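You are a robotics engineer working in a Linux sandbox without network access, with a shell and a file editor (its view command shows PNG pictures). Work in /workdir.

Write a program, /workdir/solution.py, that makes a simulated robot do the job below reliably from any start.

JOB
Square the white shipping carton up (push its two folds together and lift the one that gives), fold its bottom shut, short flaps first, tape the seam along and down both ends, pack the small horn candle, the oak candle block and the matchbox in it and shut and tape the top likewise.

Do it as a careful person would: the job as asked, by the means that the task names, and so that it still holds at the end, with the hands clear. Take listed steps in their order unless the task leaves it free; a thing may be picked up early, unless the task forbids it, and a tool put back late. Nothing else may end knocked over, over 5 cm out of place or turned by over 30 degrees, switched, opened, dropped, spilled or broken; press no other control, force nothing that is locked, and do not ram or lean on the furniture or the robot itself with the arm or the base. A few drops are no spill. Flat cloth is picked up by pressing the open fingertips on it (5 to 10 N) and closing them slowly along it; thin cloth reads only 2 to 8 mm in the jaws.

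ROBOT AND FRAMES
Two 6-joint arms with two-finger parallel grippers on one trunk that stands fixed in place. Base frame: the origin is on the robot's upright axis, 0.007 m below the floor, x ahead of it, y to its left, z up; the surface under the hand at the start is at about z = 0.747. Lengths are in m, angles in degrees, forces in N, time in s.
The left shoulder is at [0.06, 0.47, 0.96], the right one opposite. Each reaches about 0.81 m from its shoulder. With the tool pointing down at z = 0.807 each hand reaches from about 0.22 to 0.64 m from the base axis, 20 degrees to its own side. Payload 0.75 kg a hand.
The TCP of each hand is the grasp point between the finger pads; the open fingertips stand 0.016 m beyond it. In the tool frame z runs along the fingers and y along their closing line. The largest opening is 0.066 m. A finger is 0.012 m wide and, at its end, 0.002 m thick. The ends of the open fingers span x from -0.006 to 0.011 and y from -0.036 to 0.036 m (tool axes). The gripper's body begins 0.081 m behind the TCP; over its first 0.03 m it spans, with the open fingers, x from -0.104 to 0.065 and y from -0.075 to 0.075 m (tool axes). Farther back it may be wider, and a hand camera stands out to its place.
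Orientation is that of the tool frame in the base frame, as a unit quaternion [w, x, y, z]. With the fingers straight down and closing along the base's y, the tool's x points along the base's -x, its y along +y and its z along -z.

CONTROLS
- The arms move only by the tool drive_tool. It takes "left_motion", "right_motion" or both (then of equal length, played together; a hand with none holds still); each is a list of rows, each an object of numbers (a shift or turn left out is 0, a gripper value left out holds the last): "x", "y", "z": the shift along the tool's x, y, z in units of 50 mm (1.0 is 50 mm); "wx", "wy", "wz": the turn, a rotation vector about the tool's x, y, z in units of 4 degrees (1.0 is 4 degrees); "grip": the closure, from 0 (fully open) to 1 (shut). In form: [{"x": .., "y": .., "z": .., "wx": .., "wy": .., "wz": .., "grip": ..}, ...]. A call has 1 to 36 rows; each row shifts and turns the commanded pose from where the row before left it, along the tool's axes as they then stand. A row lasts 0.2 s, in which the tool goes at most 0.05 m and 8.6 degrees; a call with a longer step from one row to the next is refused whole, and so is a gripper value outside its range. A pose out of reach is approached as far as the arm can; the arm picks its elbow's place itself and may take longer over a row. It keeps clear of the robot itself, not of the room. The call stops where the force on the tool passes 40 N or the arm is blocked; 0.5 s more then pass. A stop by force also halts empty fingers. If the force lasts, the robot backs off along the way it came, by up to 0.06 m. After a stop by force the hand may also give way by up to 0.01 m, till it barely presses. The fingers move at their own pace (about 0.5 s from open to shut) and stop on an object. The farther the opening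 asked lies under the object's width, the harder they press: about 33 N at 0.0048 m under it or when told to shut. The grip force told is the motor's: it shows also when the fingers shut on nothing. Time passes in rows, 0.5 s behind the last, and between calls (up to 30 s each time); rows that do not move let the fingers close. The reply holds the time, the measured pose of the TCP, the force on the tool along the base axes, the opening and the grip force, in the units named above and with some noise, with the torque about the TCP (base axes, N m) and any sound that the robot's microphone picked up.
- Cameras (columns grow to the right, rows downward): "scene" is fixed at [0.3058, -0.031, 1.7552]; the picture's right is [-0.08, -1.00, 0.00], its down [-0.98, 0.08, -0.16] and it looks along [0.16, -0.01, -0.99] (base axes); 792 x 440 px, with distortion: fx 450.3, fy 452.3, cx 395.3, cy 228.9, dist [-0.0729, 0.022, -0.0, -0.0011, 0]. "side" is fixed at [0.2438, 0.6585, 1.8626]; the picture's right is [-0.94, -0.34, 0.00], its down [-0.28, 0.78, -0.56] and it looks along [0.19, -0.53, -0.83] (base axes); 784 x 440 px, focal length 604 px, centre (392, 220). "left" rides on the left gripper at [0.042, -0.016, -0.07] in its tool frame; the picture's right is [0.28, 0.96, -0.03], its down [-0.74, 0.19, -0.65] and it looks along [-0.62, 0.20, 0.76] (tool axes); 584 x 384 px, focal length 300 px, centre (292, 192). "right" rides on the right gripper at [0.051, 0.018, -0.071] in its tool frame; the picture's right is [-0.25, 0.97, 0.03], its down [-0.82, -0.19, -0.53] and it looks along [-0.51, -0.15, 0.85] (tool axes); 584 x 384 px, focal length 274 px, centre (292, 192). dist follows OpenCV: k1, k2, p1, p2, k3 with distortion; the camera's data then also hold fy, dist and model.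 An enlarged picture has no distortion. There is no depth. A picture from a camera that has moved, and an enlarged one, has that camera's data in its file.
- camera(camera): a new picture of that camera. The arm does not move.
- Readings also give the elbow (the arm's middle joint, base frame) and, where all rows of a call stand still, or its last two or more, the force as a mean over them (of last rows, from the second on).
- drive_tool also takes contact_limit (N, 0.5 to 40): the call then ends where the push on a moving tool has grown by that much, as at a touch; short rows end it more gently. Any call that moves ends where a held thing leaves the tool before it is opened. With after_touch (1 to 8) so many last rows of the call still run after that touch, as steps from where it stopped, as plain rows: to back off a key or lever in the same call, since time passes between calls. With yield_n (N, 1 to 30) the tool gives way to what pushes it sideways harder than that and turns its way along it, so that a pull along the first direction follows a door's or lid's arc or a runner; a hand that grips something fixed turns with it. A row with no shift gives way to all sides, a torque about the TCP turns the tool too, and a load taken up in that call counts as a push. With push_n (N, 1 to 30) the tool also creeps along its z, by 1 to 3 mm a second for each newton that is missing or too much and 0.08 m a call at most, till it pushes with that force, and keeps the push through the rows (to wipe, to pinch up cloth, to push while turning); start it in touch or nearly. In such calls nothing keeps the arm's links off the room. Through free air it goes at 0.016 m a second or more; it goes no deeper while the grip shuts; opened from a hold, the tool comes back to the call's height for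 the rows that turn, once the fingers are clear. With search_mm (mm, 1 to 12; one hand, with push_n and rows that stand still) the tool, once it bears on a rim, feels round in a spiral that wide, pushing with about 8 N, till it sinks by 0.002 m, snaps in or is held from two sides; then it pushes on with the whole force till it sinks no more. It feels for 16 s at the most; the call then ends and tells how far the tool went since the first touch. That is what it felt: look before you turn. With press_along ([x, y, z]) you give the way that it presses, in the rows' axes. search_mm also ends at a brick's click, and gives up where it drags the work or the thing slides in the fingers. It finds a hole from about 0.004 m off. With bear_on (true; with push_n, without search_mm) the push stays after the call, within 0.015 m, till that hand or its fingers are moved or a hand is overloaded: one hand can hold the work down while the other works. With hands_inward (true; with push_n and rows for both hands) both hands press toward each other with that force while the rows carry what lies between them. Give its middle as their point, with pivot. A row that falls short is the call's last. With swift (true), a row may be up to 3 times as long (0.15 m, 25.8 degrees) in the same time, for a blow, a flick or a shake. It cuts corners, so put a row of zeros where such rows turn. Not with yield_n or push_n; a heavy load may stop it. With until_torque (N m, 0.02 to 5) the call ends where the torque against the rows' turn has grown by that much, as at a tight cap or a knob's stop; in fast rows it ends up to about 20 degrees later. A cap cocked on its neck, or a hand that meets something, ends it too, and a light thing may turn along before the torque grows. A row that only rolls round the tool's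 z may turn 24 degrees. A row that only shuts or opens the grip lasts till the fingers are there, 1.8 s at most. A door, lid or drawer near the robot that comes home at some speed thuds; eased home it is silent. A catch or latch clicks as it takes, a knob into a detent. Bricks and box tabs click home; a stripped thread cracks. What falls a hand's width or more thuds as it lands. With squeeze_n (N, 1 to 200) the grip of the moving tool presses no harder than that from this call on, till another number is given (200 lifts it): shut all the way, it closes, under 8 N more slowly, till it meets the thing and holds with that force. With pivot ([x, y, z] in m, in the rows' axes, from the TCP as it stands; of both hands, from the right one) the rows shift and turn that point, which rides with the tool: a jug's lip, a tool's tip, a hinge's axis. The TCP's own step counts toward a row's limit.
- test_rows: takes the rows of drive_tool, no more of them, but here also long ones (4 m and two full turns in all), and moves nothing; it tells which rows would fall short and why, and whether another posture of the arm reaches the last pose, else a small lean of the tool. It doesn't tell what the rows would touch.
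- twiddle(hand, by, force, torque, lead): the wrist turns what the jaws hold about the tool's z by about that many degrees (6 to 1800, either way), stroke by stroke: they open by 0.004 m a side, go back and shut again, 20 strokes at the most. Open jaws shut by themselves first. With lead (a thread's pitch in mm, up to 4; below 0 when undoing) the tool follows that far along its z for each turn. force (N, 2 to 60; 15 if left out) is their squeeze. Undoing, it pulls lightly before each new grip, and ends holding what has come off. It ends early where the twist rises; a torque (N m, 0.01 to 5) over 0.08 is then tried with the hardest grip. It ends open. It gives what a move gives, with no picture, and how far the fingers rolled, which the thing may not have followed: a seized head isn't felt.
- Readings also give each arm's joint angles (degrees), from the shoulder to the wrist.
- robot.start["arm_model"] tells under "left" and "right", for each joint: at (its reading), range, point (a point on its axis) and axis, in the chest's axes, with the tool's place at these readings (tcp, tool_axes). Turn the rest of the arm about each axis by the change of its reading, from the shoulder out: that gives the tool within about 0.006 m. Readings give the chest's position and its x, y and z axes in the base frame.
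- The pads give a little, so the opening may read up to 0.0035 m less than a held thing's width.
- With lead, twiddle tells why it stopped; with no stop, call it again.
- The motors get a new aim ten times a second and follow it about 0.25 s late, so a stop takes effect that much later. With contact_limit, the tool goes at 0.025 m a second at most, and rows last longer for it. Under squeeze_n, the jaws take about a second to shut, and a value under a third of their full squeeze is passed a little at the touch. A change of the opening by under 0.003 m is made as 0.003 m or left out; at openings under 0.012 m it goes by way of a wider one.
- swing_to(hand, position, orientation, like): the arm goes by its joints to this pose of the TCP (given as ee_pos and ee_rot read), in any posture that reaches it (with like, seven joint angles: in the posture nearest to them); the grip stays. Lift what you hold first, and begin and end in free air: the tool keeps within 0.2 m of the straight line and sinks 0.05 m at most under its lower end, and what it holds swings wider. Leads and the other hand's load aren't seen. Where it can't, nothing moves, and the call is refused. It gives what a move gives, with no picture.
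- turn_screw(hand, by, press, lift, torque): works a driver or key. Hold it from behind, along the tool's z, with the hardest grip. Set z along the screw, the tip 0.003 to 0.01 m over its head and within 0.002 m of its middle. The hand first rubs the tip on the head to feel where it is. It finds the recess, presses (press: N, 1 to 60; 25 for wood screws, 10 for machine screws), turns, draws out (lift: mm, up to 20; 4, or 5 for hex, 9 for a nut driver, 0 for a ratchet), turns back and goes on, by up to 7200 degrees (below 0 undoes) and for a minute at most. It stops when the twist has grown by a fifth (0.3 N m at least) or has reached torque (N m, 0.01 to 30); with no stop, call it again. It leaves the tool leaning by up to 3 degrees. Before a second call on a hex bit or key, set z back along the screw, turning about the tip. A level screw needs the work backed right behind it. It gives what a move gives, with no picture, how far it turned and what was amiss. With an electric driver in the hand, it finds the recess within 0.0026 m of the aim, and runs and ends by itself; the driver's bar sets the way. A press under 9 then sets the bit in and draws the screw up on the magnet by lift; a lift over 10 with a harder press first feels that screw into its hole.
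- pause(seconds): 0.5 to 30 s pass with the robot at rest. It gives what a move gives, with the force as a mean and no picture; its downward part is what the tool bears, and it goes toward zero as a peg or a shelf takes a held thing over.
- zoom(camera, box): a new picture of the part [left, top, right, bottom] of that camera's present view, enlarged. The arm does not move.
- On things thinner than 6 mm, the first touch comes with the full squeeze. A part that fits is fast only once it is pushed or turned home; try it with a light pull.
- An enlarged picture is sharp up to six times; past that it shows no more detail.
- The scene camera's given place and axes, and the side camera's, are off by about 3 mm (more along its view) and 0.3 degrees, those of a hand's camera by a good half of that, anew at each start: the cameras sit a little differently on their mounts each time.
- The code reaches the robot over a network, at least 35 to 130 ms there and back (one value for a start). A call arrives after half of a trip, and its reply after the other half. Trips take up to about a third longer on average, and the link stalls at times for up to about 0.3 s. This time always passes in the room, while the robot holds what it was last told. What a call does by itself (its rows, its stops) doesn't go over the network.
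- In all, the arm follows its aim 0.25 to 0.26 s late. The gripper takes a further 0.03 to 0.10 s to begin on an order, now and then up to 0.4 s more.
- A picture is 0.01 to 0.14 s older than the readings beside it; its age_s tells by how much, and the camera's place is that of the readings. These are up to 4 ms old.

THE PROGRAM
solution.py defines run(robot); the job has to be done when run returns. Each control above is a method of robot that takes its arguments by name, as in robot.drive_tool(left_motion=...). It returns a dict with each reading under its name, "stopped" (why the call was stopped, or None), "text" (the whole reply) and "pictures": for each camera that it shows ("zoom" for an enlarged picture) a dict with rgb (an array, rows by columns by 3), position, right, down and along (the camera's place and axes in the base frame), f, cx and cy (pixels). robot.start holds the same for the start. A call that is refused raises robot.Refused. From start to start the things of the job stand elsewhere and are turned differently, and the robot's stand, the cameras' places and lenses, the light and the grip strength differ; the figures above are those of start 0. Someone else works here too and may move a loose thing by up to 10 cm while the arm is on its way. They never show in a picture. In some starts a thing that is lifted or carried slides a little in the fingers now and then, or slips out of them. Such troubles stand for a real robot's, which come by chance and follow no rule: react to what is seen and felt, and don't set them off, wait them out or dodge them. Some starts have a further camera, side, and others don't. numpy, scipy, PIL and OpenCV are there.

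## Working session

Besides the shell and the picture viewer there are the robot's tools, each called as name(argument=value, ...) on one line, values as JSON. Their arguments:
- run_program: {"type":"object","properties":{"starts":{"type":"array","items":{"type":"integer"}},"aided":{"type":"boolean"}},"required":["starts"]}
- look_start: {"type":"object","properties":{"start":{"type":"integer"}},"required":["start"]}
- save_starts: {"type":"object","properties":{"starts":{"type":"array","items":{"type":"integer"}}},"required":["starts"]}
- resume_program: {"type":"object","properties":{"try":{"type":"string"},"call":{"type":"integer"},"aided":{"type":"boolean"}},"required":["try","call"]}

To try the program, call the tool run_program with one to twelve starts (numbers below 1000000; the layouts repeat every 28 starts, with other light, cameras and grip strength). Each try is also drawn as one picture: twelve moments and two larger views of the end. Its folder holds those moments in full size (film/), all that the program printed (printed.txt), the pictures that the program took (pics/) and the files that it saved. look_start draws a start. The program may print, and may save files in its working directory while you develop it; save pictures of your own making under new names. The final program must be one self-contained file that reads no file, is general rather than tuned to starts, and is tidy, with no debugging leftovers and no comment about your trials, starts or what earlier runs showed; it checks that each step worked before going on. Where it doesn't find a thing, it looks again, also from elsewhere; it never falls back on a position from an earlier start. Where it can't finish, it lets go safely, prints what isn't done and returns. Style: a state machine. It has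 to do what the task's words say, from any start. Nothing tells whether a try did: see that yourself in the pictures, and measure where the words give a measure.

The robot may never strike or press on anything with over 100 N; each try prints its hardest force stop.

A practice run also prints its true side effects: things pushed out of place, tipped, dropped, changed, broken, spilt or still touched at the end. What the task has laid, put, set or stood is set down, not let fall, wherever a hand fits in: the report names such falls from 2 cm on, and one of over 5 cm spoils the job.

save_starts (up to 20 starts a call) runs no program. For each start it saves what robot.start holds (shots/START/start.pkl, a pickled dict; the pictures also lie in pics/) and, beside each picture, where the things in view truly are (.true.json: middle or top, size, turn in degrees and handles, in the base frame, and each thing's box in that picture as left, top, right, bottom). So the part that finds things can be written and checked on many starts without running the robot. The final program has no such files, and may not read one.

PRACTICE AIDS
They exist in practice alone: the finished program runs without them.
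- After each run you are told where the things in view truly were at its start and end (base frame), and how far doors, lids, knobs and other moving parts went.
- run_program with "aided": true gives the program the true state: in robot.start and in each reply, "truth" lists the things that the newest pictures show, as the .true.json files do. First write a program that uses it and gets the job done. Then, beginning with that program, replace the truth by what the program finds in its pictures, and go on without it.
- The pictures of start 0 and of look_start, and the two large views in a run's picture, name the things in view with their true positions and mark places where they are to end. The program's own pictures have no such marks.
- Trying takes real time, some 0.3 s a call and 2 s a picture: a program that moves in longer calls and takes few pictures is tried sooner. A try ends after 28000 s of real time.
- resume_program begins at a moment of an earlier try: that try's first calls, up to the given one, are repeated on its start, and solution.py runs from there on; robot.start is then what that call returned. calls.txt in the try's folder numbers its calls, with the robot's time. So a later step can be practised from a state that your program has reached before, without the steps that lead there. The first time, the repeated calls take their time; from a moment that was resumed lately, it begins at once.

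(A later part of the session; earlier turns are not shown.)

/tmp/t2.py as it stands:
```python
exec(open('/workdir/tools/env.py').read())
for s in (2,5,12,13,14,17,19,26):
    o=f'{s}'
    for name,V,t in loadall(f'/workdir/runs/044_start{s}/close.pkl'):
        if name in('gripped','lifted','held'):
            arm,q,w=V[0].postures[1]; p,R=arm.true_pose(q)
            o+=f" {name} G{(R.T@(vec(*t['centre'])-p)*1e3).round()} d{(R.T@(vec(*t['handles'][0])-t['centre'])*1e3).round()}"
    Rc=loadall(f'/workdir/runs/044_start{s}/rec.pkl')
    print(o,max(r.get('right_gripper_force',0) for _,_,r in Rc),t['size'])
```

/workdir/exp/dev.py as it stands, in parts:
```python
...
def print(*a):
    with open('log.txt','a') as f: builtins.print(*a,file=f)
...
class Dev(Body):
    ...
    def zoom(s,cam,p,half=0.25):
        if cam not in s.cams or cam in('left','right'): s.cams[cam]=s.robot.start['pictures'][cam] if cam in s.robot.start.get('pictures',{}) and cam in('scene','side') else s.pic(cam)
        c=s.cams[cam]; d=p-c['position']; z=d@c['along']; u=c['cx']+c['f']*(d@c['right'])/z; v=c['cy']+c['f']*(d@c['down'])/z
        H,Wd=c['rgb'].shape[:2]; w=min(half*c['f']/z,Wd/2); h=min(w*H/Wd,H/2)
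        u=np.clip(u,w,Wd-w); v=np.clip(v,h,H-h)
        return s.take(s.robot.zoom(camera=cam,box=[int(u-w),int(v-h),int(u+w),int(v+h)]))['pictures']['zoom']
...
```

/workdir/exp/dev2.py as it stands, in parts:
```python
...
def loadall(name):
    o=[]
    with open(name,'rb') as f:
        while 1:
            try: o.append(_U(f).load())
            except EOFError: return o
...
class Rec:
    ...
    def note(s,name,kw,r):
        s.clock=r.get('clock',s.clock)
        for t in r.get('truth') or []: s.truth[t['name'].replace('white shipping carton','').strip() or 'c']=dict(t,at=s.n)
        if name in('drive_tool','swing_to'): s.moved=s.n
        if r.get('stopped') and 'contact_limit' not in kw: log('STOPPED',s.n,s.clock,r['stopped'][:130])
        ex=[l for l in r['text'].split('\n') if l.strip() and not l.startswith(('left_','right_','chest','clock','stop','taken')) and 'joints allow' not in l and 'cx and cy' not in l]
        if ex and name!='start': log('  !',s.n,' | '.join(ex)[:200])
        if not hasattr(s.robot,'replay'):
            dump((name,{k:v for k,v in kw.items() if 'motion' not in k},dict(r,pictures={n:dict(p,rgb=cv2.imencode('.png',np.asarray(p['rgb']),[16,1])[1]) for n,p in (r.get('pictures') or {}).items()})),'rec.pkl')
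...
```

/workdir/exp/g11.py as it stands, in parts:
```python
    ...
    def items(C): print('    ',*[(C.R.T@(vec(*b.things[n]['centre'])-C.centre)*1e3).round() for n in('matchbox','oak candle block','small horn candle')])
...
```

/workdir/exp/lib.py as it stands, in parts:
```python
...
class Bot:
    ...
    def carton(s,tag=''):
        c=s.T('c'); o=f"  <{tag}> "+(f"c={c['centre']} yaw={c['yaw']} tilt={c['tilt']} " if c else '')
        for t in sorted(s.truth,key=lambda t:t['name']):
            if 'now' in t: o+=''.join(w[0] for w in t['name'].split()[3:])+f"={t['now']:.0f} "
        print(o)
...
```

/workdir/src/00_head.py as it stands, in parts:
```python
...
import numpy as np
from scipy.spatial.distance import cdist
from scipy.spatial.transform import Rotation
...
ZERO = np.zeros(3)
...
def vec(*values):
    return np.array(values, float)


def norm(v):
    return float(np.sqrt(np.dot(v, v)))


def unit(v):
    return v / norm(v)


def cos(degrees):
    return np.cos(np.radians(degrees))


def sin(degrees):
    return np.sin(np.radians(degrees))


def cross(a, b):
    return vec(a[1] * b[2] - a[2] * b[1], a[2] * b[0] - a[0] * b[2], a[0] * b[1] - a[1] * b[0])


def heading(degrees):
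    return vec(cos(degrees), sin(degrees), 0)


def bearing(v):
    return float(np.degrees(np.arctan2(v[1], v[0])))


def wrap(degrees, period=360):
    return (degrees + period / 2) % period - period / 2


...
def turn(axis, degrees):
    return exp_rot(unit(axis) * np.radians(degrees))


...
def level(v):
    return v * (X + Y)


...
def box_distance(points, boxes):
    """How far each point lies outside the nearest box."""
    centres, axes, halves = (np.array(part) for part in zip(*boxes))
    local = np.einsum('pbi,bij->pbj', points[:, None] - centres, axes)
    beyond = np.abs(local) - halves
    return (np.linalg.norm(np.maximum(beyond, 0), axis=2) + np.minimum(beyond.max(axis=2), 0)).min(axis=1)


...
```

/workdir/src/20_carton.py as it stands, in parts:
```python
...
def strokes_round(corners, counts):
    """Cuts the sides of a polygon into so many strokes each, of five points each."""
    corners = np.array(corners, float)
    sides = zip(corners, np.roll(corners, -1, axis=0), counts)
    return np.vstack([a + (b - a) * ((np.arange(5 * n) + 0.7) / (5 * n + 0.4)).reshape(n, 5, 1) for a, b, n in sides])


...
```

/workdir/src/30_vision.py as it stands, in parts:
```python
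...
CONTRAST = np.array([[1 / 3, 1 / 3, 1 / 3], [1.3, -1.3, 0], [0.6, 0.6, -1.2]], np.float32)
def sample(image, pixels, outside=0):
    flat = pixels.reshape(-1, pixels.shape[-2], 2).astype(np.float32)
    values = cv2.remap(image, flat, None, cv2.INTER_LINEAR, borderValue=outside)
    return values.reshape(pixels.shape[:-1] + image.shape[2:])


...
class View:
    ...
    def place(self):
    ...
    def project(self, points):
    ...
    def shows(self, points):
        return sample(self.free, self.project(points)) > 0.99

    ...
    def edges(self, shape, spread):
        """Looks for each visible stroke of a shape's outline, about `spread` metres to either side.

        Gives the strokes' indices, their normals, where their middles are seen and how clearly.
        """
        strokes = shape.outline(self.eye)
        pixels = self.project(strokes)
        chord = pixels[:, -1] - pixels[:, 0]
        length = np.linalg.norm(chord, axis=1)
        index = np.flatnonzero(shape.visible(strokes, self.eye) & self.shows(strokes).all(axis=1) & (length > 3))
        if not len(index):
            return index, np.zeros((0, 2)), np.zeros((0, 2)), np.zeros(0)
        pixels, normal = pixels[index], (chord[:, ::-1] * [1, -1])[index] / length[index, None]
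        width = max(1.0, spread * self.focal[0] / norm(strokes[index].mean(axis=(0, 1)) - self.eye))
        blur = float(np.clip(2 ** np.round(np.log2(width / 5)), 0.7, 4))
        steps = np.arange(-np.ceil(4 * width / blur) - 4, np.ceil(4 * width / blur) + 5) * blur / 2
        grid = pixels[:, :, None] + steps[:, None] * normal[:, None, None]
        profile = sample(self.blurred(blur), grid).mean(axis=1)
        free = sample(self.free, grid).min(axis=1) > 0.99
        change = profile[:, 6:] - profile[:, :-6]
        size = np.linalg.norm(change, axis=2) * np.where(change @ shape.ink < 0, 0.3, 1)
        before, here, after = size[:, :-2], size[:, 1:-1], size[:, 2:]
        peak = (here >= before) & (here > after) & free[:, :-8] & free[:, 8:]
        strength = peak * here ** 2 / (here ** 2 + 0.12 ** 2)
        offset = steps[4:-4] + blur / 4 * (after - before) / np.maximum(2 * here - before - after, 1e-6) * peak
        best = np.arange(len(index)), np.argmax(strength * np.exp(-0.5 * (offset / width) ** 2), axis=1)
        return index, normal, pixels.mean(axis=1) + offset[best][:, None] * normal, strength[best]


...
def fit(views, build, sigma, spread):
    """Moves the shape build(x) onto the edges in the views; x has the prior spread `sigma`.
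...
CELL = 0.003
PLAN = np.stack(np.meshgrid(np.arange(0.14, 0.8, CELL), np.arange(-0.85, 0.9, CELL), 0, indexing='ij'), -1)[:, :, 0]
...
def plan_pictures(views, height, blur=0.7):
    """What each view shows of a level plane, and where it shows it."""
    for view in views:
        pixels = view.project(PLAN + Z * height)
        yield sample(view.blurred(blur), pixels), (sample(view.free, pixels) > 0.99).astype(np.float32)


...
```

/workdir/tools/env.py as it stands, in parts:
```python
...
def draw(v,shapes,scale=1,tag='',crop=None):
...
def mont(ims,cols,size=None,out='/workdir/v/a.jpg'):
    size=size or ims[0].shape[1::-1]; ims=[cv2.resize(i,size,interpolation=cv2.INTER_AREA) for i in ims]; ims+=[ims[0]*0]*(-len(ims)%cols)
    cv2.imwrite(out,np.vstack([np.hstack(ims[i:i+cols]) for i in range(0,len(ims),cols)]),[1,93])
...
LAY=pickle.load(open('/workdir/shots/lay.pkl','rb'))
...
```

```bash
cd /workdir && ls -la runs/044_start2/ | cut -c24-; ls runs/044_start2/pics | head -12 | tr '\n' ' '; sed -i '/Rc=load/d; s/,max(r.get.*Rc),/,/' /tmp/t2.py; python3 /tmp/t2.py; cat runs/044_start2/pics/00[5-9]*.json | head -c 900
```

```text
nt    4096 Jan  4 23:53 .
nt    4096 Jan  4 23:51 ..
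nt    1564 Jan  1  1970 calls.txt
nt 2548474 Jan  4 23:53 close.pkl
nt    4096 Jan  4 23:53 film
nt 1305144 Jan  1  1970 film.png
nt      85 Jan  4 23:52 log.txt
nt    4096 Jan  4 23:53 pics
nt       0 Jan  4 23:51 printed.txt
nt   46083 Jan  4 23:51 solution.py
nt 8736182 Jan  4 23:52 survey.pkl
000_left.json 000_left.png 000_right.json 000_right.png 000_scene.json 000_scene.png 000_side.json 000_side.png 006_left.json 006_left.png 009_right.json 009_right.png 2 gripped G[-37.  17.   9.] d[ 93. -20.   0.] lifted G[-38.  16.  10.] d[ 93. -18.  -1.] held G[-36.  18.  17.] d[ 91. -18. -22.] [0.307, 0.125, 0.058]
5 gripped G[-38.  17.  10.] d[ 94. -19.  -0.] lifted G[-38.  16.  10.] d[ 93. -18.   0.] held G[-36.  18.   9.] d[ 94. -18.  -1.] [0.307, 0.125, 0.058]
12 gripped G[-40.  23.   8.] d[ 94. -17.   0.] lifted G[-26.  24.  46.] d[ 65. -17. -67.] [0.307, 0.125, 0.058]
13 gripped G[-39.  13.  11.] d[ 92. -19.   0.] lifted G[-38.  13.  23.] d[ 90. -18. -28.] held G[-36.  20.  25.] d[ 88. -18. -34.] [0.307, 0.125, 0.058]
14 gripped G[-37.  15.  12.] d[ 93. -18.   0.] lifted G[-26.  15.  43.] d[ 67. -17. -65.] held G[-29.  19.  38.] d[ 66. -17. -67.] [0.307, 0.125, 0.058]
17 gripped G[-39.  17.  12.] d[ 94. -18.  -0.] lifted G[-39.  17.  11.] d[ 93. -18.   1.] held G[-37.  21.  10.] d[ 93. -19.  -0.] [0.307, 0.125, 0.058]
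19 gripped G[-38.  16.  12.] d[ 93. -18.  -0.] lifted G[-37.  15.  12.] d[ 93. -18.  -0.] held G[-35.  20.   9.] d[ 94. -18.  -0.] [0.307, 0.125, 0.058]
26 gripped G[-36.  16.  11.] d[ 93. -18.  -0.] lifted G[-36.  16.  11.] d[ 94. -18.  -1.] held G[-36.  16.  10.] d[ 93. -18.  -1.] [0.307, 0.125, 0.058]
{"position": [0.3479, 0.5367, 1.0691], "right": [-0.6521, 0.7575, 0.029], "down": [0.5836, 0.4774, 0.6569], "along": [0.4838, 0.4452, -0.7535], "f": 269.9, "cx": 292.0, "cy": 192.0, "age_s": 0.025}{"position": [0.1925, 0.012, 0.9731], "right": [0.2321, 0.9711, 0.0556], "down": [0.4047, -0.1485, 0.9024], "along": [0.8845, -0.187, -0.4274], "f": 306.4, "cx": 292.0, "cy": 192.0, "age_s": 0.044}
```

```bash
cd /workdir && sed -i "s/if not hasattr(s.robot,'replay'):/if not isinstance(s.robot,Replay):/" exp/dev2.py && cat > /tmp/t2.py <<'E'
exec(open('/workdir/tools/env.py').read())
ims=[]
for s in (2,5,17,19,26):
    for name,V,t in loadall(f'/workdir/runs/044_start{s}/close.pkl'):
        if name=='held' and s in(5,17,19): ims.append(draw(V[1],[],1,f'{s}'))
for f in sorted(glob.glob('/workdir/runs/028*/pics/*zoom.png'))[:6]+sorted(glob.glob('/workdir/runs/030*/pics/*zoom.png'))[:3]: ims.append(cv2.imread(f))
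mont(ims[:12],3,(584,350))
E
python3 /tmp/t2.py
```

```text
(no output)
```

View /workdir/v/a.jpg

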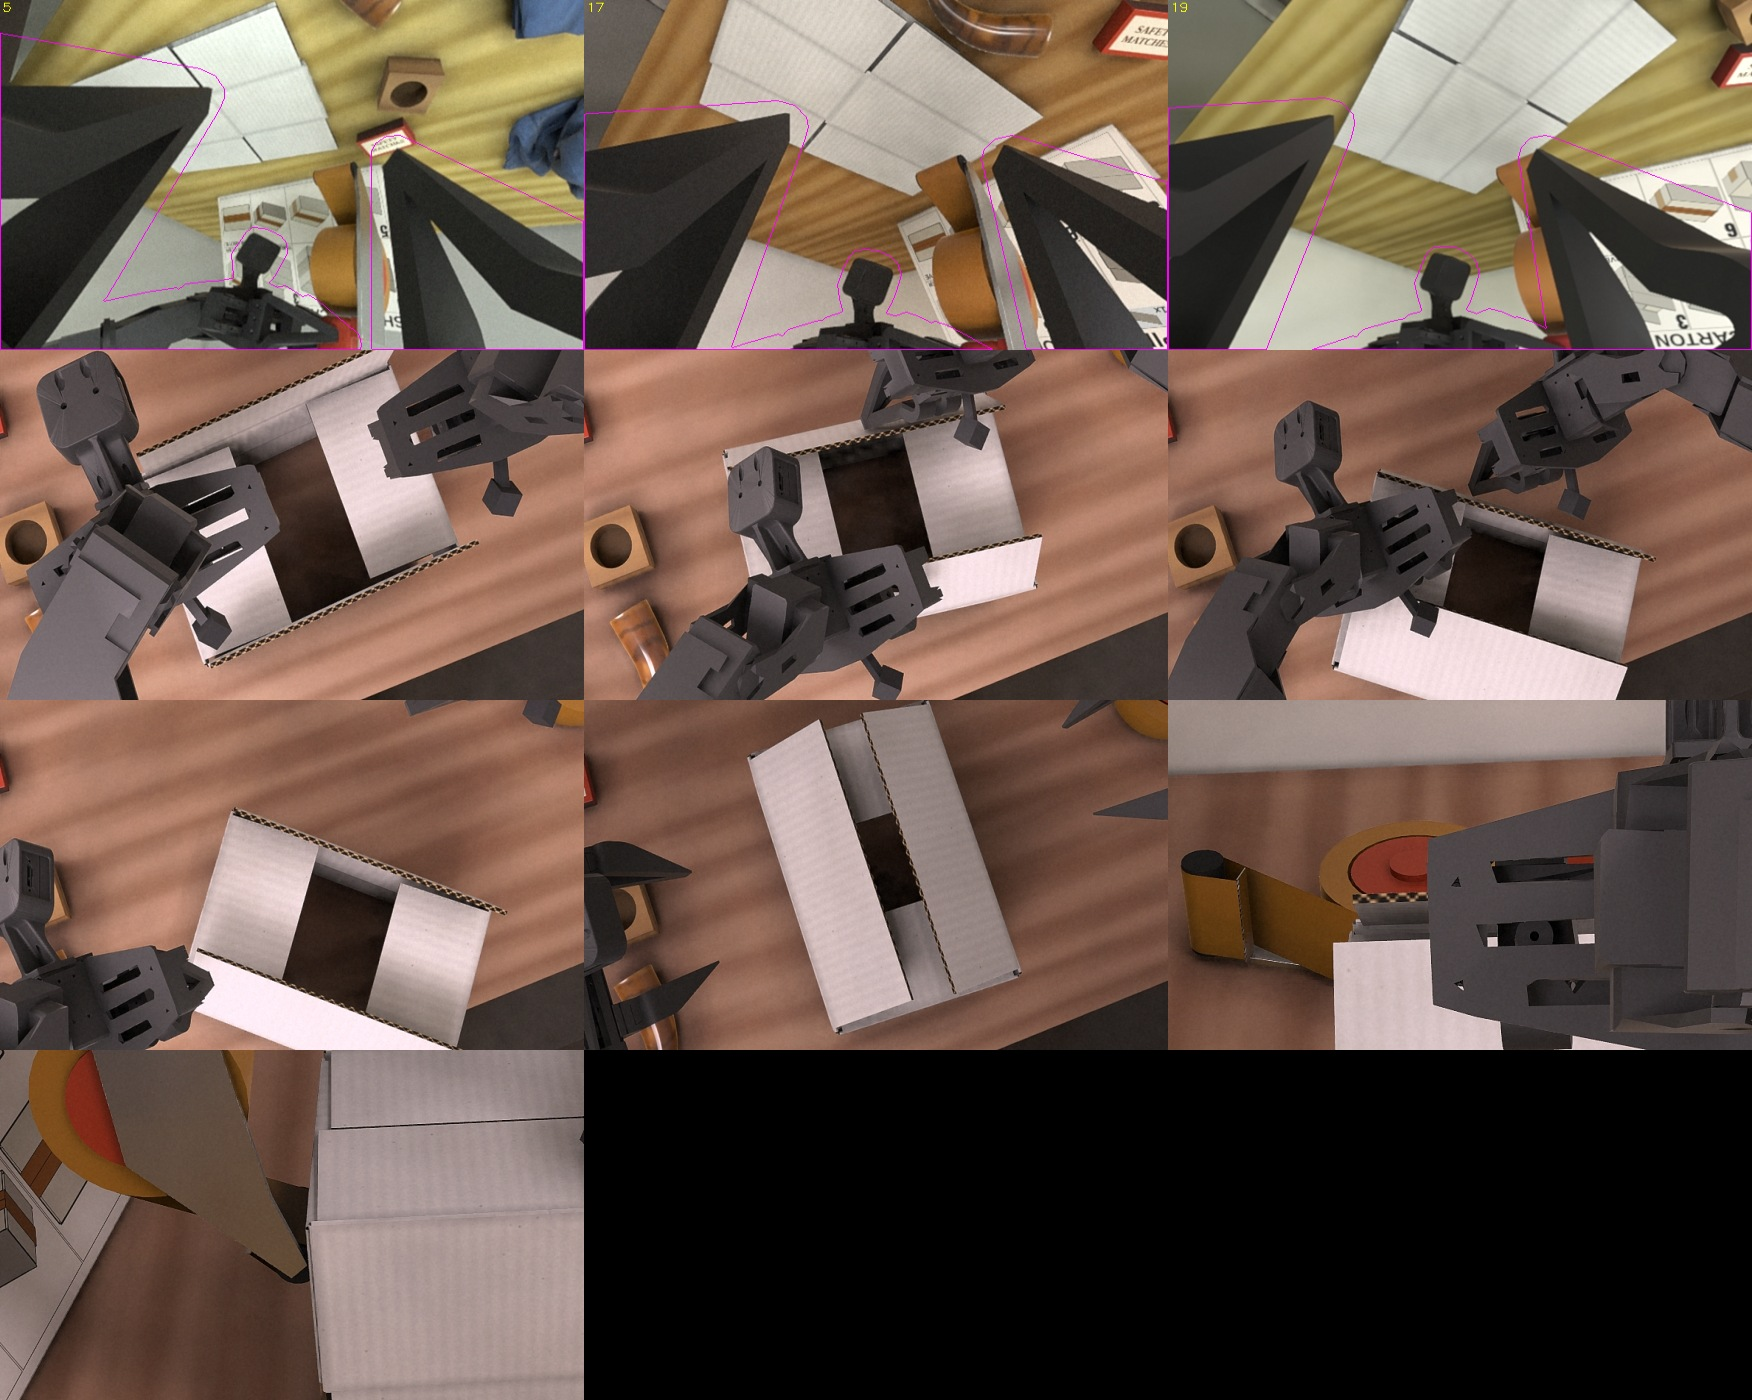

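```bash
cd /workdir && cat >> tools/env.py <<'E'
def rect(v,O,e1,e2,r1,r2,res,dots=True):
    g1,g2=np.meshgrid(np.arange(r1[0],r1[1],res),np.arange(r2[0],r2[1],res)); v.place()
    im=np.ascontiguousarray(sample(v.rgb,v.project(O+g1[...,None]*e1+g2[...,None]*e2))[...,::-1])
    for a in range(int(np.ceil(r1[0]*100)),int(r1[1]*100)+1):
        for b in range(int(np.ceil(r2[0]*100)),int(r2[1]*100)+1):
            if dots: cv2.circle(im,(round((a/100-r1[0])/res),round((b/100-r2[0])/res)),3 if a==b==0 else 1 if a%5==b%5==0 else 0,(255,255,0),-1)
    return im
def survey(s,run='044'): return loadall(glob.glob(f'/workdir/runs/{run}_start{s}/survey.pkl')[0])[0]
E
cat > /tmp/t2.py <<'E'
exec(open('/workdir/tools/env.py').read())
rows=[[],[],[]]; guns=[]
for s in (2,5,13,17,19):
    b,T=survey(s); off=level(b.carton.centre-LAY[s]['flat'][0]-.185*LAY[s]['flat'][1])
    V=b.survey+[v for _,vs,_ in loadall(f'/workdir/runs/044_start{s}/close.pkl')[:4] for v in vs]
    def best(G,r): return max([v for v in V if (v.place() is not None) and v.shows(G+np.array([[[r,0,0],[-r,0,0],[0,r*.7,0],[0,-r*.7,0],[0,0,0]]])).all()],key=lambda v:unit(v.eye-G)[2]**6*v.focal[0]/norm(v.eye-G))
    for row,n in zip(rows,('small horn candle','oak candle block','matchbox')):
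        t=T[n]; G=vec(*t['centre'])+off; 
        if 'horn' in n: print(t['size'],round(G[2]-b.table,4),t['tilt'],t['foot_top_z'])
        else: G[2]=t['foot_top_z'][1]; print(t['size'],end=' ')
        row.append(rect(best(G,.06),G,heading(t['yaw']),heading(t['yaw']-90),(-.07,.07),(-.085,.085) if 'horn' in n else (-.04,.04),.0006))
    t=T['red tape gun']; G=vec(*t['centre'])+off+Z*.023
    if s in(2,17): guns.append(rect(best(G,.12),G,heading(t['yaw']),heading(t['yaw']-90),(-.175,.176),(-.08,.09),.0006))
R=[np.hstack(r) for r in rows+[guns]]; w=min(r.shape[1] for r in R)
cv2.imwrite('/workdir/v/a.jpg',np.vstack([r[:,:w] for r in R]),[1,95])
E
python3 /tmp/t2.py
```

```text
[0.08, 0.039, 0.117] 0.0126 86 [0.72, 0.78]
[0.058, 0.058, 0.039] [0.072, 0.046, 0.021] [0.083, 0.041, 0.123] 0.0145 86 [0.721, 0.783]
[0.057, 0.057, 0.038] [0.073, 0.047, 0.023] [0.09, 0.044, 0.133] 0.0148 86 [0.725, 0.792]
[0.054, 0.054, 0.036] [0.076, 0.048, 0.022] [0.083, 0.041, 0.123] 0.0131 86 [0.722, 0.784]
[0.052, 0.052, 0.035] [0.07, 0.045, 0.024] [0.088, 0.043, 0.13] 0.0154 86 [0.718, 0.783]
[0.052, 0.052, 0.035] [0.072, 0.046, 0.022] 
```

View /workdir/v/a.jpg

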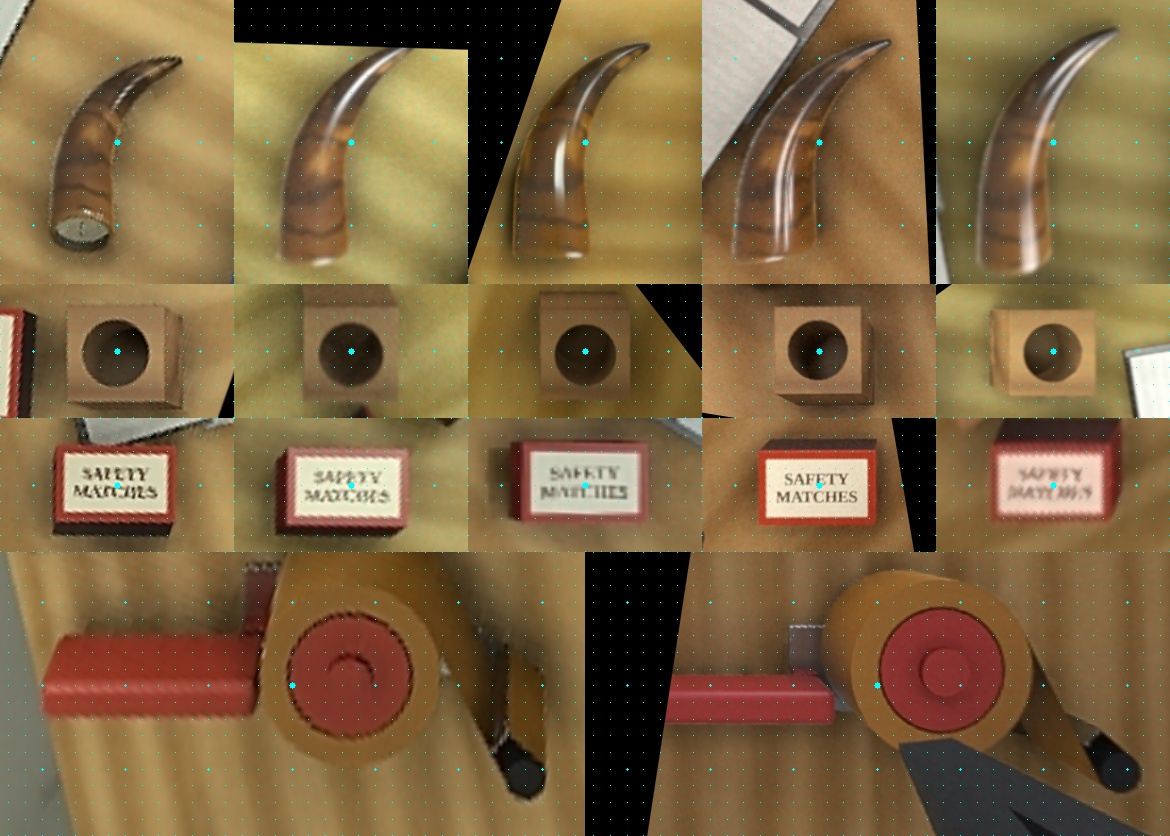

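```bash
cd /workdir && cat > src/25_things.py <<'E'


# ---------------------------------------------------------------- the loose things

PLAIN, DARK, RED, PALE = ZERO, vec(-1, 0.3, 0), vec(0, 1, -0.2), vec(0.7, -0.7, 0)


def ring(centre, radius, count):
    """Strokes anticlockwise round a level circle."""
    angles = np.linspace(0, 360, 5 * count, endpoint=False).reshape(count, 5, 1)
    return centre + radius * (X * cos(angles) + Y * sin(angles))


def rectangle(half_x, half_y, height, counts):
    return strokes_round([(half_x * x, half_y * y, height) for x, y in ((-1, -1), (1, -1), (1, 1), (-1, 1))], counts * 2)


def flanks(spine, eye, count):
    """Strokes along both sides of a round body as the eye sees it; the spine's rows are (x, y, z, radius)."""
    curve = CubicSpline(np.linspace(0, 1, len(spine)), spine)
    steps = np.linspace(0.02, 0.98, 5 * count)
    points, radii = curve(steps)[:, :3], curve(steps)[:, 3:]
    side = np.cross(curve(steps, 1)[:, :3], eye - points)
    side *= radii / np.linalg.norm(side, axis=1)[:, None]
    return np.vstack([points + side, (points - side)[::-1]]).reshape(-1, 5, 3)


class Thing:
    """A loose thing. Its measures are in mm, from the spot on the table under its grasp."""

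    name = ''
    symmetry = 360    # the turn after which it looks the same
    shell = None      # balls (x, y, z, radius) that fill it
    breadth = 0       # between the jaws
    grasp_height = 0  # of the fingertips
    size_spread = 0.06

    def __init__(self, centre, R, size=1.0):
        self.centre, self.R, self.size = centre, R, size

    def parts(self, eye):
        """Pairs of strokes and of how their inside differs in colour; the most telling first."""
        raise NotImplementedError

    def at(self, local):
        return self.centre + local @ self.R.T * (self.size / 1000)

    @cached_property
    def ink(self):
        return np.vstack([np.tile(ink, (len(strokes), 1)) for strokes, ink in self.parts(Z * 1000)])

    @cached_property
    def balls(self):
        return np.c_[self.at(self.shell[:, :3]), self.shell[:, 3] * self.size / 1000]

    @property
    def width(self):
        return self.breadth * self.size / 1000

    def outline(self, eye):
        return self.at(np.vstack([strokes for strokes, _ in self.parts((eye - self.centre) @ self.R * 1000)]))

    def visible(self, strokes, eye):
        return np.ones(len(strokes), bool)

    def posed(self, centre, R):
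        return type(self)(centre, R, self.size)

    def nudged(self, x):
        """Shifted by x[:3], turned by x[3] and grown by x[4]."""
        return type(self)(self.centre + x[:3], turn(Z, x[3]) @ self.R, self.size + x[4])


class Horn(Thing):
    name, breadth, grasp_height = 'horn candle', 38, 7
    shell = np.array([(42, 0, 18.5, 20.5), (20, -1, 17, 20.2), (0, 0, 15.5, 19), (-24, 6, 14, 16.5),
                      (-44, 16, 12.5, 13), (-60, 29, 11.5, 9), (-70, 42, 11, 5.5), (-75, 55, 10.5, 2)])

    def parts(self, eye):
        x, y, z, radius = self.shell[0]
        mouth = ring(ZERO, radius, 8) @ np.array([Y, Z, X]) + (x, y, z)
        return [(flanks(self.shell, eye, 9), DARK), (mouth[:4], PLAIN)]


class Block(Thing):
    name, symmetry, breadth, grasp_height = 'candle block', 90, 54, 12
    shell = np.array([(x, y, 22, 15) for x in (-14, 14) for y in (-14, 14)])

    def parts(self, eye):
        return [(ring(Z * 36, 18.3, 12), DARK), (rectangle(27, 27, 36, [4, 4]), PLAIN)]


class Matchbox(Thing):
    name, symmetry, breadth, grasp_height = 'matchbox', 180, 48, 6
    shell = np.array([(x, y, 11, 13) for x in (-27, -9, 9, 27) for y in (-13, 13)])

    def parts(self, eye):
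        return [(rectangle(32, 19, 22, [5, 3]), PALE), (rectangle(37.5, 24, 22, [4, 3]), PLAIN)]


class Gun(Thing):
    """The tape gun lies on its side plate; x runs from its handle toward its roller."""

    name, breadth, size_spread = 'tape gun', 24, 0.001
    roll, roller = vec(77, 27, 0), vec(183.5, -34, 0)
    shell = np.array([(x, 0, 29, 16) for x in range(-97, 12, 20)]
                     + [(77 + 29 * cos(a), 27 + 29 * sin(a), 29, 27) for a in range(0, 360, 45)]
                     + [(x, y, z, 13) for x, y in ((183, -34), (165, -45), (160, -15)) for z in (15, 43)]
                     + [(134, -13, 29, 25), (97, -28, 29, 20)])

    def parts(self, eye):
        side = 1 if eye[2] > 29 else -1
        face = Z * (29 + 24 * side)
        view = unit((eye - Z * 29) * (Y + Z))
        handle = flanks([(x, 0, 29, 6 + 6 * abs(view[2]) + 11 * abs(view[1])) for x in (-106, 8)], eye, 7)
        hub, roll, roller = (ring(centre + face, radius, count)[::side, ::side] for centre, radius, count in (
            (self.roll, 37.5, 14), (self.roll, 54, 14), (self.roller, 12, 6)))
        return [(hub, RED), (handle, RED), (roll, PLAIN), (roller, DARK)]


GOODS = Horn, Block, Matchbox
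E
sed -i 's/^from scipy.spatial.distance/from scipy.interpolate import CubicSpline\nfrom scipy.spatial.distance/' src/00_head.py
python3 - <<'E'
v=open('/workdir/src/30_vision.py').read()
v=v.replace("        size = np.linalg.norm(change, axis=2) * np.where(change @ shape.ink < 0, 0.3, 1)","        ink = np.broadcast_to(shape.ink, (len(strokes), 3))[index, None]\n        size = np.linalg.norm(change, axis=2) * np.where(np.sum(change * ink, axis=2) < 0, 0.3, 1)")
v+='''

def fit_thing(views, thing, spread, lift=0.001):
    return fit(views, thing.nudged, [spread * 2, spread * 2, lift, 15, thing.size_spread], spread)


def search(views, kind, table, region):
    """The best fit of a thing of this kind within a region of the plan."""
    model = kind(ZERO, np.eye(3))
    strokes = model.outline(Z * 9)[np.all(model.ink == model.ink[0], axis=1)]
    total, weight = 0, 1.0
    for colours, shown in plan_pictures(views, table + strokes[0, 0, 2]):
        slope = np.stack(np.gradient(cv2.GaussianBlur(colours @ model.ink[0].astype(np.float32), (0, 0), 0.8)))
        shown = cv2.erode(shown, np.ones((5, 5)))
        total = total + slope * shown / (np.hypot(*slope) + 0.08)
        weight = weight + shown
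    slopes = total / weight
    inward = np.cross(Z, strokes[:, -1] - strokes[:, 0])
    inward = np.repeat(inward / np.linalg.norm(inward, axis=1)[:, None], 5, axis=0)
    half = int(np.linalg.norm(strokes, axis=2).max() / CELL) + 2
    yaws, scores = range(0, kind.symmetry, 9), []
    for yaw in yaws:
        Q = turn(Z, yaw)
        stencil = np.zeros((2 * half + 1, 2 * half + 1, 2), np.float32)
        spots = np.round(strokes.reshape(-1, 3) @ Q.T / CELL).astype(int) + half
        np.add.at(stencil, (spots[:, 0], spots[:, 1]), (inward @ Q.T)[:, :2] / len(inward))
        scores.append(sum(cv2.filter2D(slopes[k], -1, stencil[..., k]) for k in (0, 1)))
    score, best = np.max(scores, axis=0) * region, np.argmax(scores, axis=0)
    found = []
    for _ in range(3):
        spot = np.unravel_index(score.argmax(), score.shape)
        if found and score[spot] < 0.7 * found[0][0]:
            break
        for yaw in (0, 22, 45, 67) if kind is Block else [yaws[best[spot]]]:
            found.append((score[spot], fit_thing(views, kind(PLAN[spot] + Z * table, turn(Z, yaw)), 0.005)))
        score[np.linalg.norm(PLAN - PLAN[spot], axis=2) < 0.03] = 0
    if DEBUG: print([(round(float(a),2),round(b.support,2)) for a,b in found],round(float(score.max()),2),end=' ')
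    return max(found, key=lambda f: f[0] * f[1].support)[1]
DEBUG=0
'''
open('/workdir/src/30_vision.py','w').write(v)
E
cat >> exp/dev2.py <<'E'
TN={Horn:'small horn candle',Block:'oak candle block',Matchbox:'matchbox',Gun:'red tape gun'}
def truething(kind,t):
    G=vec(*t['centre']); y=t['yaw']
    if kind is Horn: k=t['size'][2]/.125; return Horn(G+(heading(y)*-.019+heading(y-90)*.020-Z*.014)*k,turn(Z,y-90),k)
    if kind is Gun: return Gun(G-heading(y)*.042+heading(y-90)*.017-Z*.029,turn(Z,y))
    return kind(G-Z*t['size'][2]/2,turn(Z,y),t['size'][1]*1e3/kind.breadth)
def tdiff(a,t,off=ZERO): return f"{((a.centre-t.centre-off)@t.R*1e3).round(1)} y{wrap(bearing(a.R[:,0])-bearing(t.R[:,0]),a.symmetry):.1f} k{a.size/t.size:.3f}"
E
cat > /tmp/t2.py <<'E'
exec(open('/workdir/tools/env.py').read()); DEBUG=1
S={s:survey(s) for s in (2,5,12,13,14,17,19,26)}
for kind in TN:
    for s,(b,T) in S.items():
        off=level(b.carton.centre-LAY[s]['flat'][0]-.185*LAY[s]['flat'][1])
        t=time.time(); f=search(b.survey,kind,b.table,PLAN[...,0]<.72)
        print(kind.name,s,tdiff(f.shape,truething(kind,T[TN[kind]]),off),f.count,round(time.time()-t,1))
E
python3 /tmp/t2.py | sed 's/np.float64//g'
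```

```text
[(0.31, (0.28)), (0.3, (0.28)), (0.29, (0.29))] 0.28 horn candle 2 [321.5  14.2   0.6] y-23.6 k0.957 115 1.6
[(0.32, (0.19)), (0.29, (0.19)), (0.29, (0.29))] 0.27 horn candle 5 [133.7 -84.4  -1.9] y132.2 k1.124 288 1.6
[(0.36, (0.25)), (0.35, (0.3)), (0.31, (0.15))] 0.3 horn candle 12 [  0.7 -17.5   1.6] y0.5 k0.933 278 1.6
[(0.36, (0.19)), (0.34, (0.27)), (0.32, (0.24))] 0.31 horn candle 13 [ 216.8 -211.1    0.1] y-27.8 k0.916 257 1.6
[(0.36, (0.32)), (0.35, (0.26)), (0.32, (0.36))] 0.31 horn candle 14 [322.2   2.5   0.2] y-20.9 k0.956 130 1.6
[(0.29, (0.25)), (0.28, (0.23)), (0.26, (0.3))] 0.25 horn candle 17 [304.4  12.8   1.3] y-46.5 k0.959 164 1.5
[(0.27, (0.21)), (0.27, (0.33)), (0.26, (0.19))] 0.26 horn candle 19 [234.5 179.6  -0.4] y-76.2 k0.927 160 1.5
[(0.3, (0.24)), (0.27, (0.19)), (0.27, (0.23))] 0.27 horn candle 26 [-15.8 -15.1  -0.3] y-7.5 k0.891 221 1.5
[(0.65, (0.72)), (0.65, (0.47)), (0.65, (0.5)), (0.65, (0.72))] 0.26 candle block 2 [-0.8 -1.3  1.3] y-0.0 k1.004 363 0.9
[(0.66, (0.47)), (0.66, (0.75)), (0.66, (0.75)), (0.66, (0.75))] 0.26 candle block 5 [-0.4 -2.   0.4] y0.1 k0.993 356 0.9
[(0.63, (0.45)), (0.63, (0.74)), (0.63, (0.74)), (0.63, (0.65))] 0.32 candle block 12 [0.3 0.4 0.9] y-0.0 k0.987 311 0.8
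[(0.7, (0.74)), (0.7, (0.74)), (0.7, (0.47)), (0.7, (0.44))] 0.3 candle block 13 [ 0.3 -2.1  0.8] y-0.1 k0.990 265 0.8
[(0.68, (0.75)), (0.68, (0.75)), (0.68, (0.47)), (0.68, (0.75))] 0.28 candle block 14 [ 0.1 -0.8 -0.7] y0.3 k1.005 353 0.9
[(0.68, (0.77)), (0.68, (0.44)), (0.68, (0.77)), (0.68, (0.77))] 0.31 candle block 17 [-0.1 -0.3  1.5] y0.2 k1.000 248 0.9
[(0.65, (0.68)), (0.65, (0.68)), (0.65, (0.44)), (0.65, (0.68))] 0.37 candle block 19 [ 0.8 -0.6 -0.2] y-0.0 k0.986 315 0.9
[(0.51, (0.66)), (0.51, (0.66)), (0.51, (0.66)), (0.51, (0.45))] 0.26 candle block 26 [-2.5  1.1 -0.4] y-0.2 k0.987 177 0.8
[(0.64, (0.76))] 0.22 matchbox 2 [-0.9  1.3  1.2] y-0.7 k1.003 401 0.5
[(0.67, (0.75))] 0.24 matchbox 5 [-2.  -0.6  0.7] y-0.8 k1.003 363 0.5
[(0.66, (0.86))] 0.24 matchbox 12 [ 0.9 -0.4 -2.3] y0.0 k1.011 254 0.5
[(0.67, (0.77))] 0.26 matchbox 13 [0.2 1.1 0. ] y0.0 k1.011 365 0.5
[(0.7, (0.78))] 0.27 matchbox 14 [-0.3 -1.1  0.7] y0.3 k1.001 404 0.6
[(0.66, (0.79))] 0.24 matchbox 17 [-0.6 -0.5  4.8] y0.0 k1.005 368 0.5
[(0.65, (0.68))] 0.25 matchbox 19 [-1.8  0.3 -0.5] y-1.1 k1.011 289 0.5
[(0.7, (0.73))] 0.26 matchbox 26 [-0.3  0.4 -0.2] y-0.1 k1.004 360 0.5
[(0.37, (0.73)), (0.29, (0.51)), (0.29, (0.43))] 0.29 tape gun 2 [ 0.4 -0.8  1.4] y0.5 k1.000 388 1.6
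[(0.29, (0.49)), (0.27, (0.52)), (0.24, (0.45))] 0.24 tape gun 5 [-2.9 11.8  0.5] y-9.4 k1.000 479 1.6
[(0.38, (0.56)), (0.32, (0.5)), (0.29, (0.51))] 0.29 tape gun 12 [-1.7 14.3  1.4] y-10.5 k1.000 347 1.6
[(0.28, (0.66)), (0.27, (0.44)), (0.26, (0.42))] 0.26 tape gun 13 [0.9 2.3 1. ] y-0.5 k0.999 378 1.6
[(0.35, (0.53)), (0.3, (0.46)), (0.29, (0.47))] 0.29 tape gun 14 [-1.7 13.9  0.6] y-11.1 k1.001 356 1.6
[(0.37, (0.68)), (0.3, (0.45)), (0.29, (0.46))] 0.29 tape gun 17 [1.  1.  1.7] y-0.9 k1.000 425 1.7
[(0.3, (0.64)), (0.26, (0.48)), (0.26, (0.44))] 0.25 tape gun 19 [ 2.6 -0.6 -1.3] y-0.0 k1.000 281 1.6
[(0.34, (0.7)), (0.29, (0.52)), (0.29, (0.45))] 0.28 tape gun 26 [ 0.9  1.  -0.8] y-0.3 k1.000 323 1.7
```

```bash
cd /workdir && cat > /tmp/t3.py <<'E'
exec(open('/workdir/tools/env.py').read())
ims=[]
for s in (5,14):
  b,T=survey(s); off=level(b.carton.centre-LAY[s]['flat'][0]-.185*LAY[s]['flat'][1])
  for kind in (Horn,Gun):
    t=truething(kind,T[TN[kind]]); t=t.posed(t.centre+off,t.R)
    V=sorted([v for v in b.survey if v.place() is not None and v.shows(t.balls[None,:,:3]).mean()>.8],key=lambda v:norm(v.eye-t.centre))[:6]
    for v in V:
        k=330/((.2 if kind is Horn else .4)*v.focal[0]/norm(v.eye-t.centre))
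        ims.append(draw(v,[t],k,'',330))
mont(ims,6,(260,260))
E
python3 /tmp/t3.py
```

```text
(no output)
```

View /workdir/v/a.jpg

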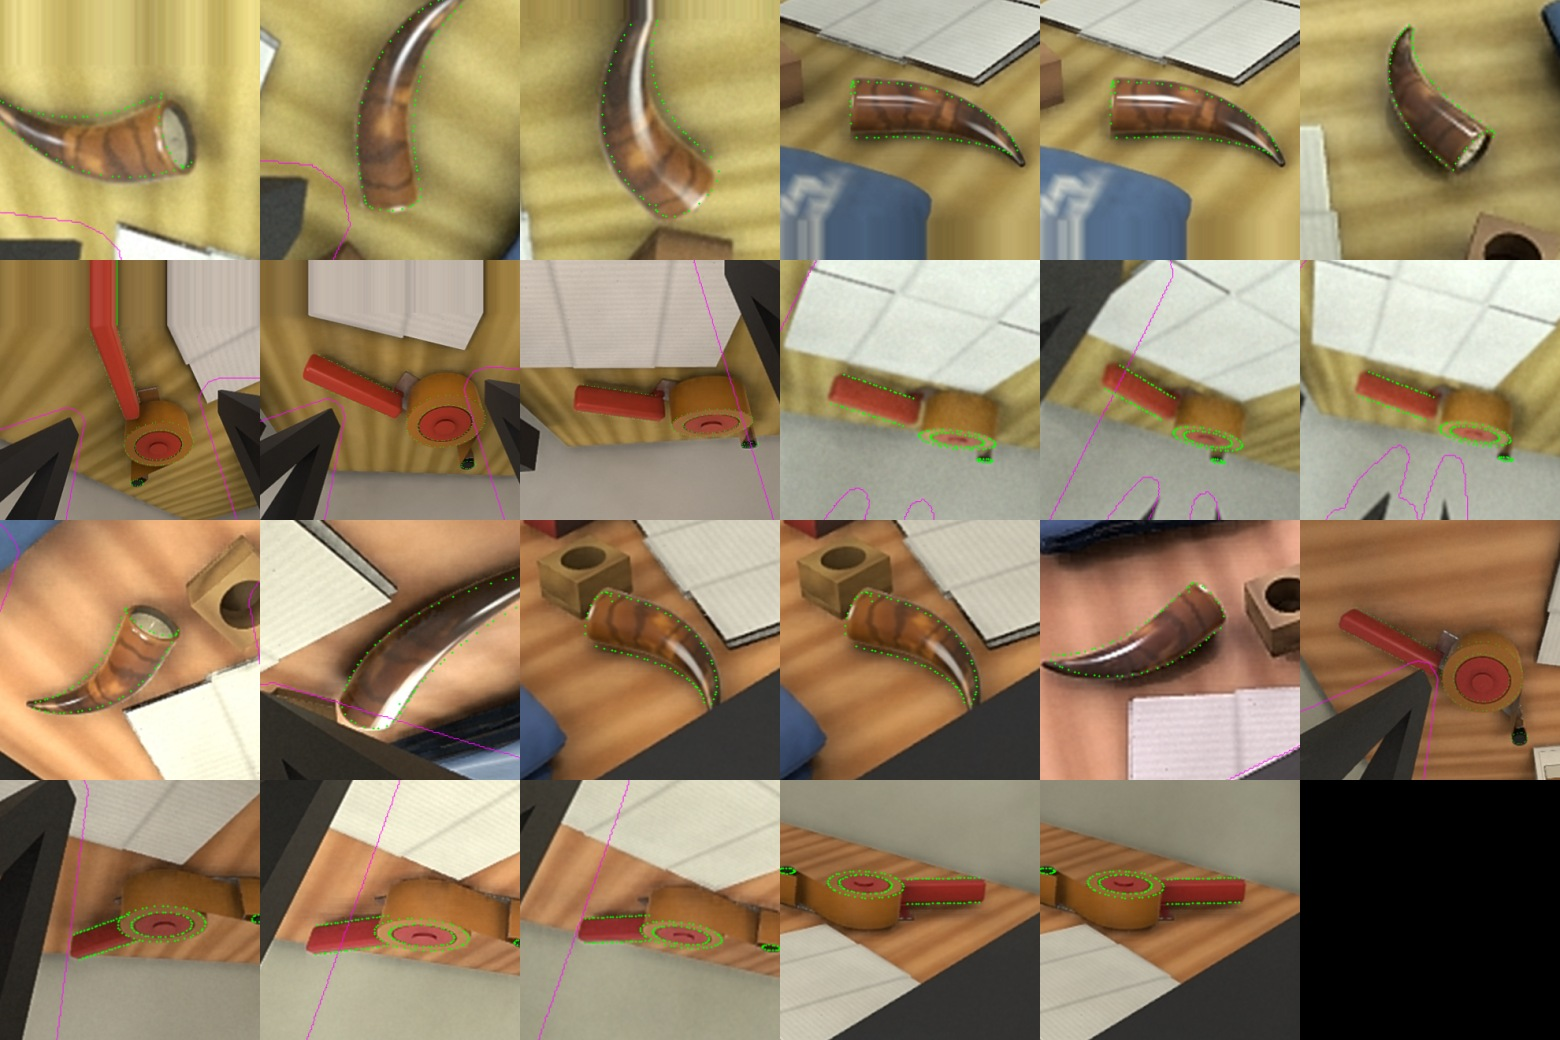

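```bash
cd /workdir && cat > /tmp/t3.py <<'E'
exec(open('/workdir/tools/env.py').read())
print(flanks([(0,0,0,1),(10,0,0,1)],Z*100,1))
for s in (5,14,2):
  b,T=survey(s); off=level(b.carton.centre-LAY[s]['flat'][0]-.185*LAY[s]['flat'][1])
  for kind in (Horn,Gun):
    t=truething(kind,T[TN[kind]]); t=t.posed(t.centre+off,t.R)
    f=fit_thing(b.survey,t,.002); print(f.support,tdiff(f.shape,t))
E
python3 /tmp/t3.py
```

```text
[[[ 0.2 -1.   0. ]
  [ 2.6 -1.   0. ]
  [ 5.  -1.   0. ]
  [ 7.4 -1.   0. ]
  [ 9.8 -1.   0. ]]

 [[ 9.8  1.   0. ]
  [ 7.4  1.   0. ]
  [ 5.   1.   0. ]
  [ 2.6  1.   0. ]
  [ 0.2  1.   0. ]]]
0.5607111260531088 [ 0.4 -2.4  0.3] y-0.5 k1.009
0.6356161228232481 [-0.6  0.7  0.5] y-1.1 k0.999
0.5480819456571023 [-0.4 -1.3  0.4] y1.4 k0.984
0.7152466145347478 [1.8 0.1 0.7] y-0.8 k1.000
0.5350885006139654 [ 0.1 -2.1  0.7] y0.5 k0.992
0.7284072776601691 [ 0.4 -0.7  1.4] y0.4 k1.000
```

```bash
cd /workdir && cat > /tmp/t3.py <<'E'
exec(open('/workdir/tools/env.py').read())
ims=[]
for s in (5,14,2,17):
  b,T=survey(s)
  for h in (0,.018):
    P=list(plan_pictures(b.survey,b.table+h))
    ring_=(np.abs(box_distance(PLAN.reshape(-1,3)+Z*b.table,b.carton.boxes)-.05)<.035).reshape(PLAN.shape[:2])
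    ref={c:np.median(np.vstack([col[(sh>0)&ring_] for (col,sh),v in zip(P,b.survey) if v.carrier is c]),axis=0) for c in b.mounts}
    A=np.array([np.where(sh[...,None]>0,col-ref[v.carrier],np.nan) for (col,sh),v in zip(P,b.survey)])
    if h==0:
        print([r.round(2) for r in ref.values()])
        D=np.nan_to_num(np.linalg.norm(A*[.25,1,1],axis=3),nan=9); im=np.sort(D,axis=0); n=np.maximum((D<9).sum(0),1)
        im=np.take_along_axis(im,(n//3)[None],0)[0]; im=cv2.applyColorMap(np.clip(im*320,0,255).astype(np.uint8),cv2.COLORMAP_JET)
    else:
        m=np.nan_to_num(np.nanmean(A,0)); im=np.clip(128*np.exp(m@np.linalg.inv(CONTRAST).T),0,255).astype(np.uint8)[...,::-1]
    ims.append(im[::-1,::-1].copy())
mont(ims,2)
E
python3 /tmp/t3.py 2>&1 | grep -v -i "warn\|nanmean"
```

```text
[array([4.85, 0.18, 0.6 ], dtype=float32), array([4.81, 0.26, 0.76], dtype=float32), array([5.01, 0.11, 0.6 ], dtype=float32), array([4.9 , 0.14, 0.6 ], dtype=float32)]
[array([4.47, 0.39, 0.67], dtype=float32), array([4.73, 0.42, 0.66], dtype=float32), array([5.03, 0.38, 0.59], dtype=float32), array([4.89, 0.44, 0.44], dtype=float32)]
[array([4.9 , 0.34, 0.71], dtype=float32), array([4.75, 0.37, 0.73], dtype=float32), array([4.86, 0.33, 0.56], dtype=float32), array([4.86, 0.24, 0.62], dtype=float32)]
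[array([4.54, 0.37, 0.55], dtype=float32), array([4.58, 0.3 , 0.57], dtype=float32), array([4.79, 0.36, 0.71], dtype=float32), array([4.45, 0.32, 0.67], dtype=float32)]
```

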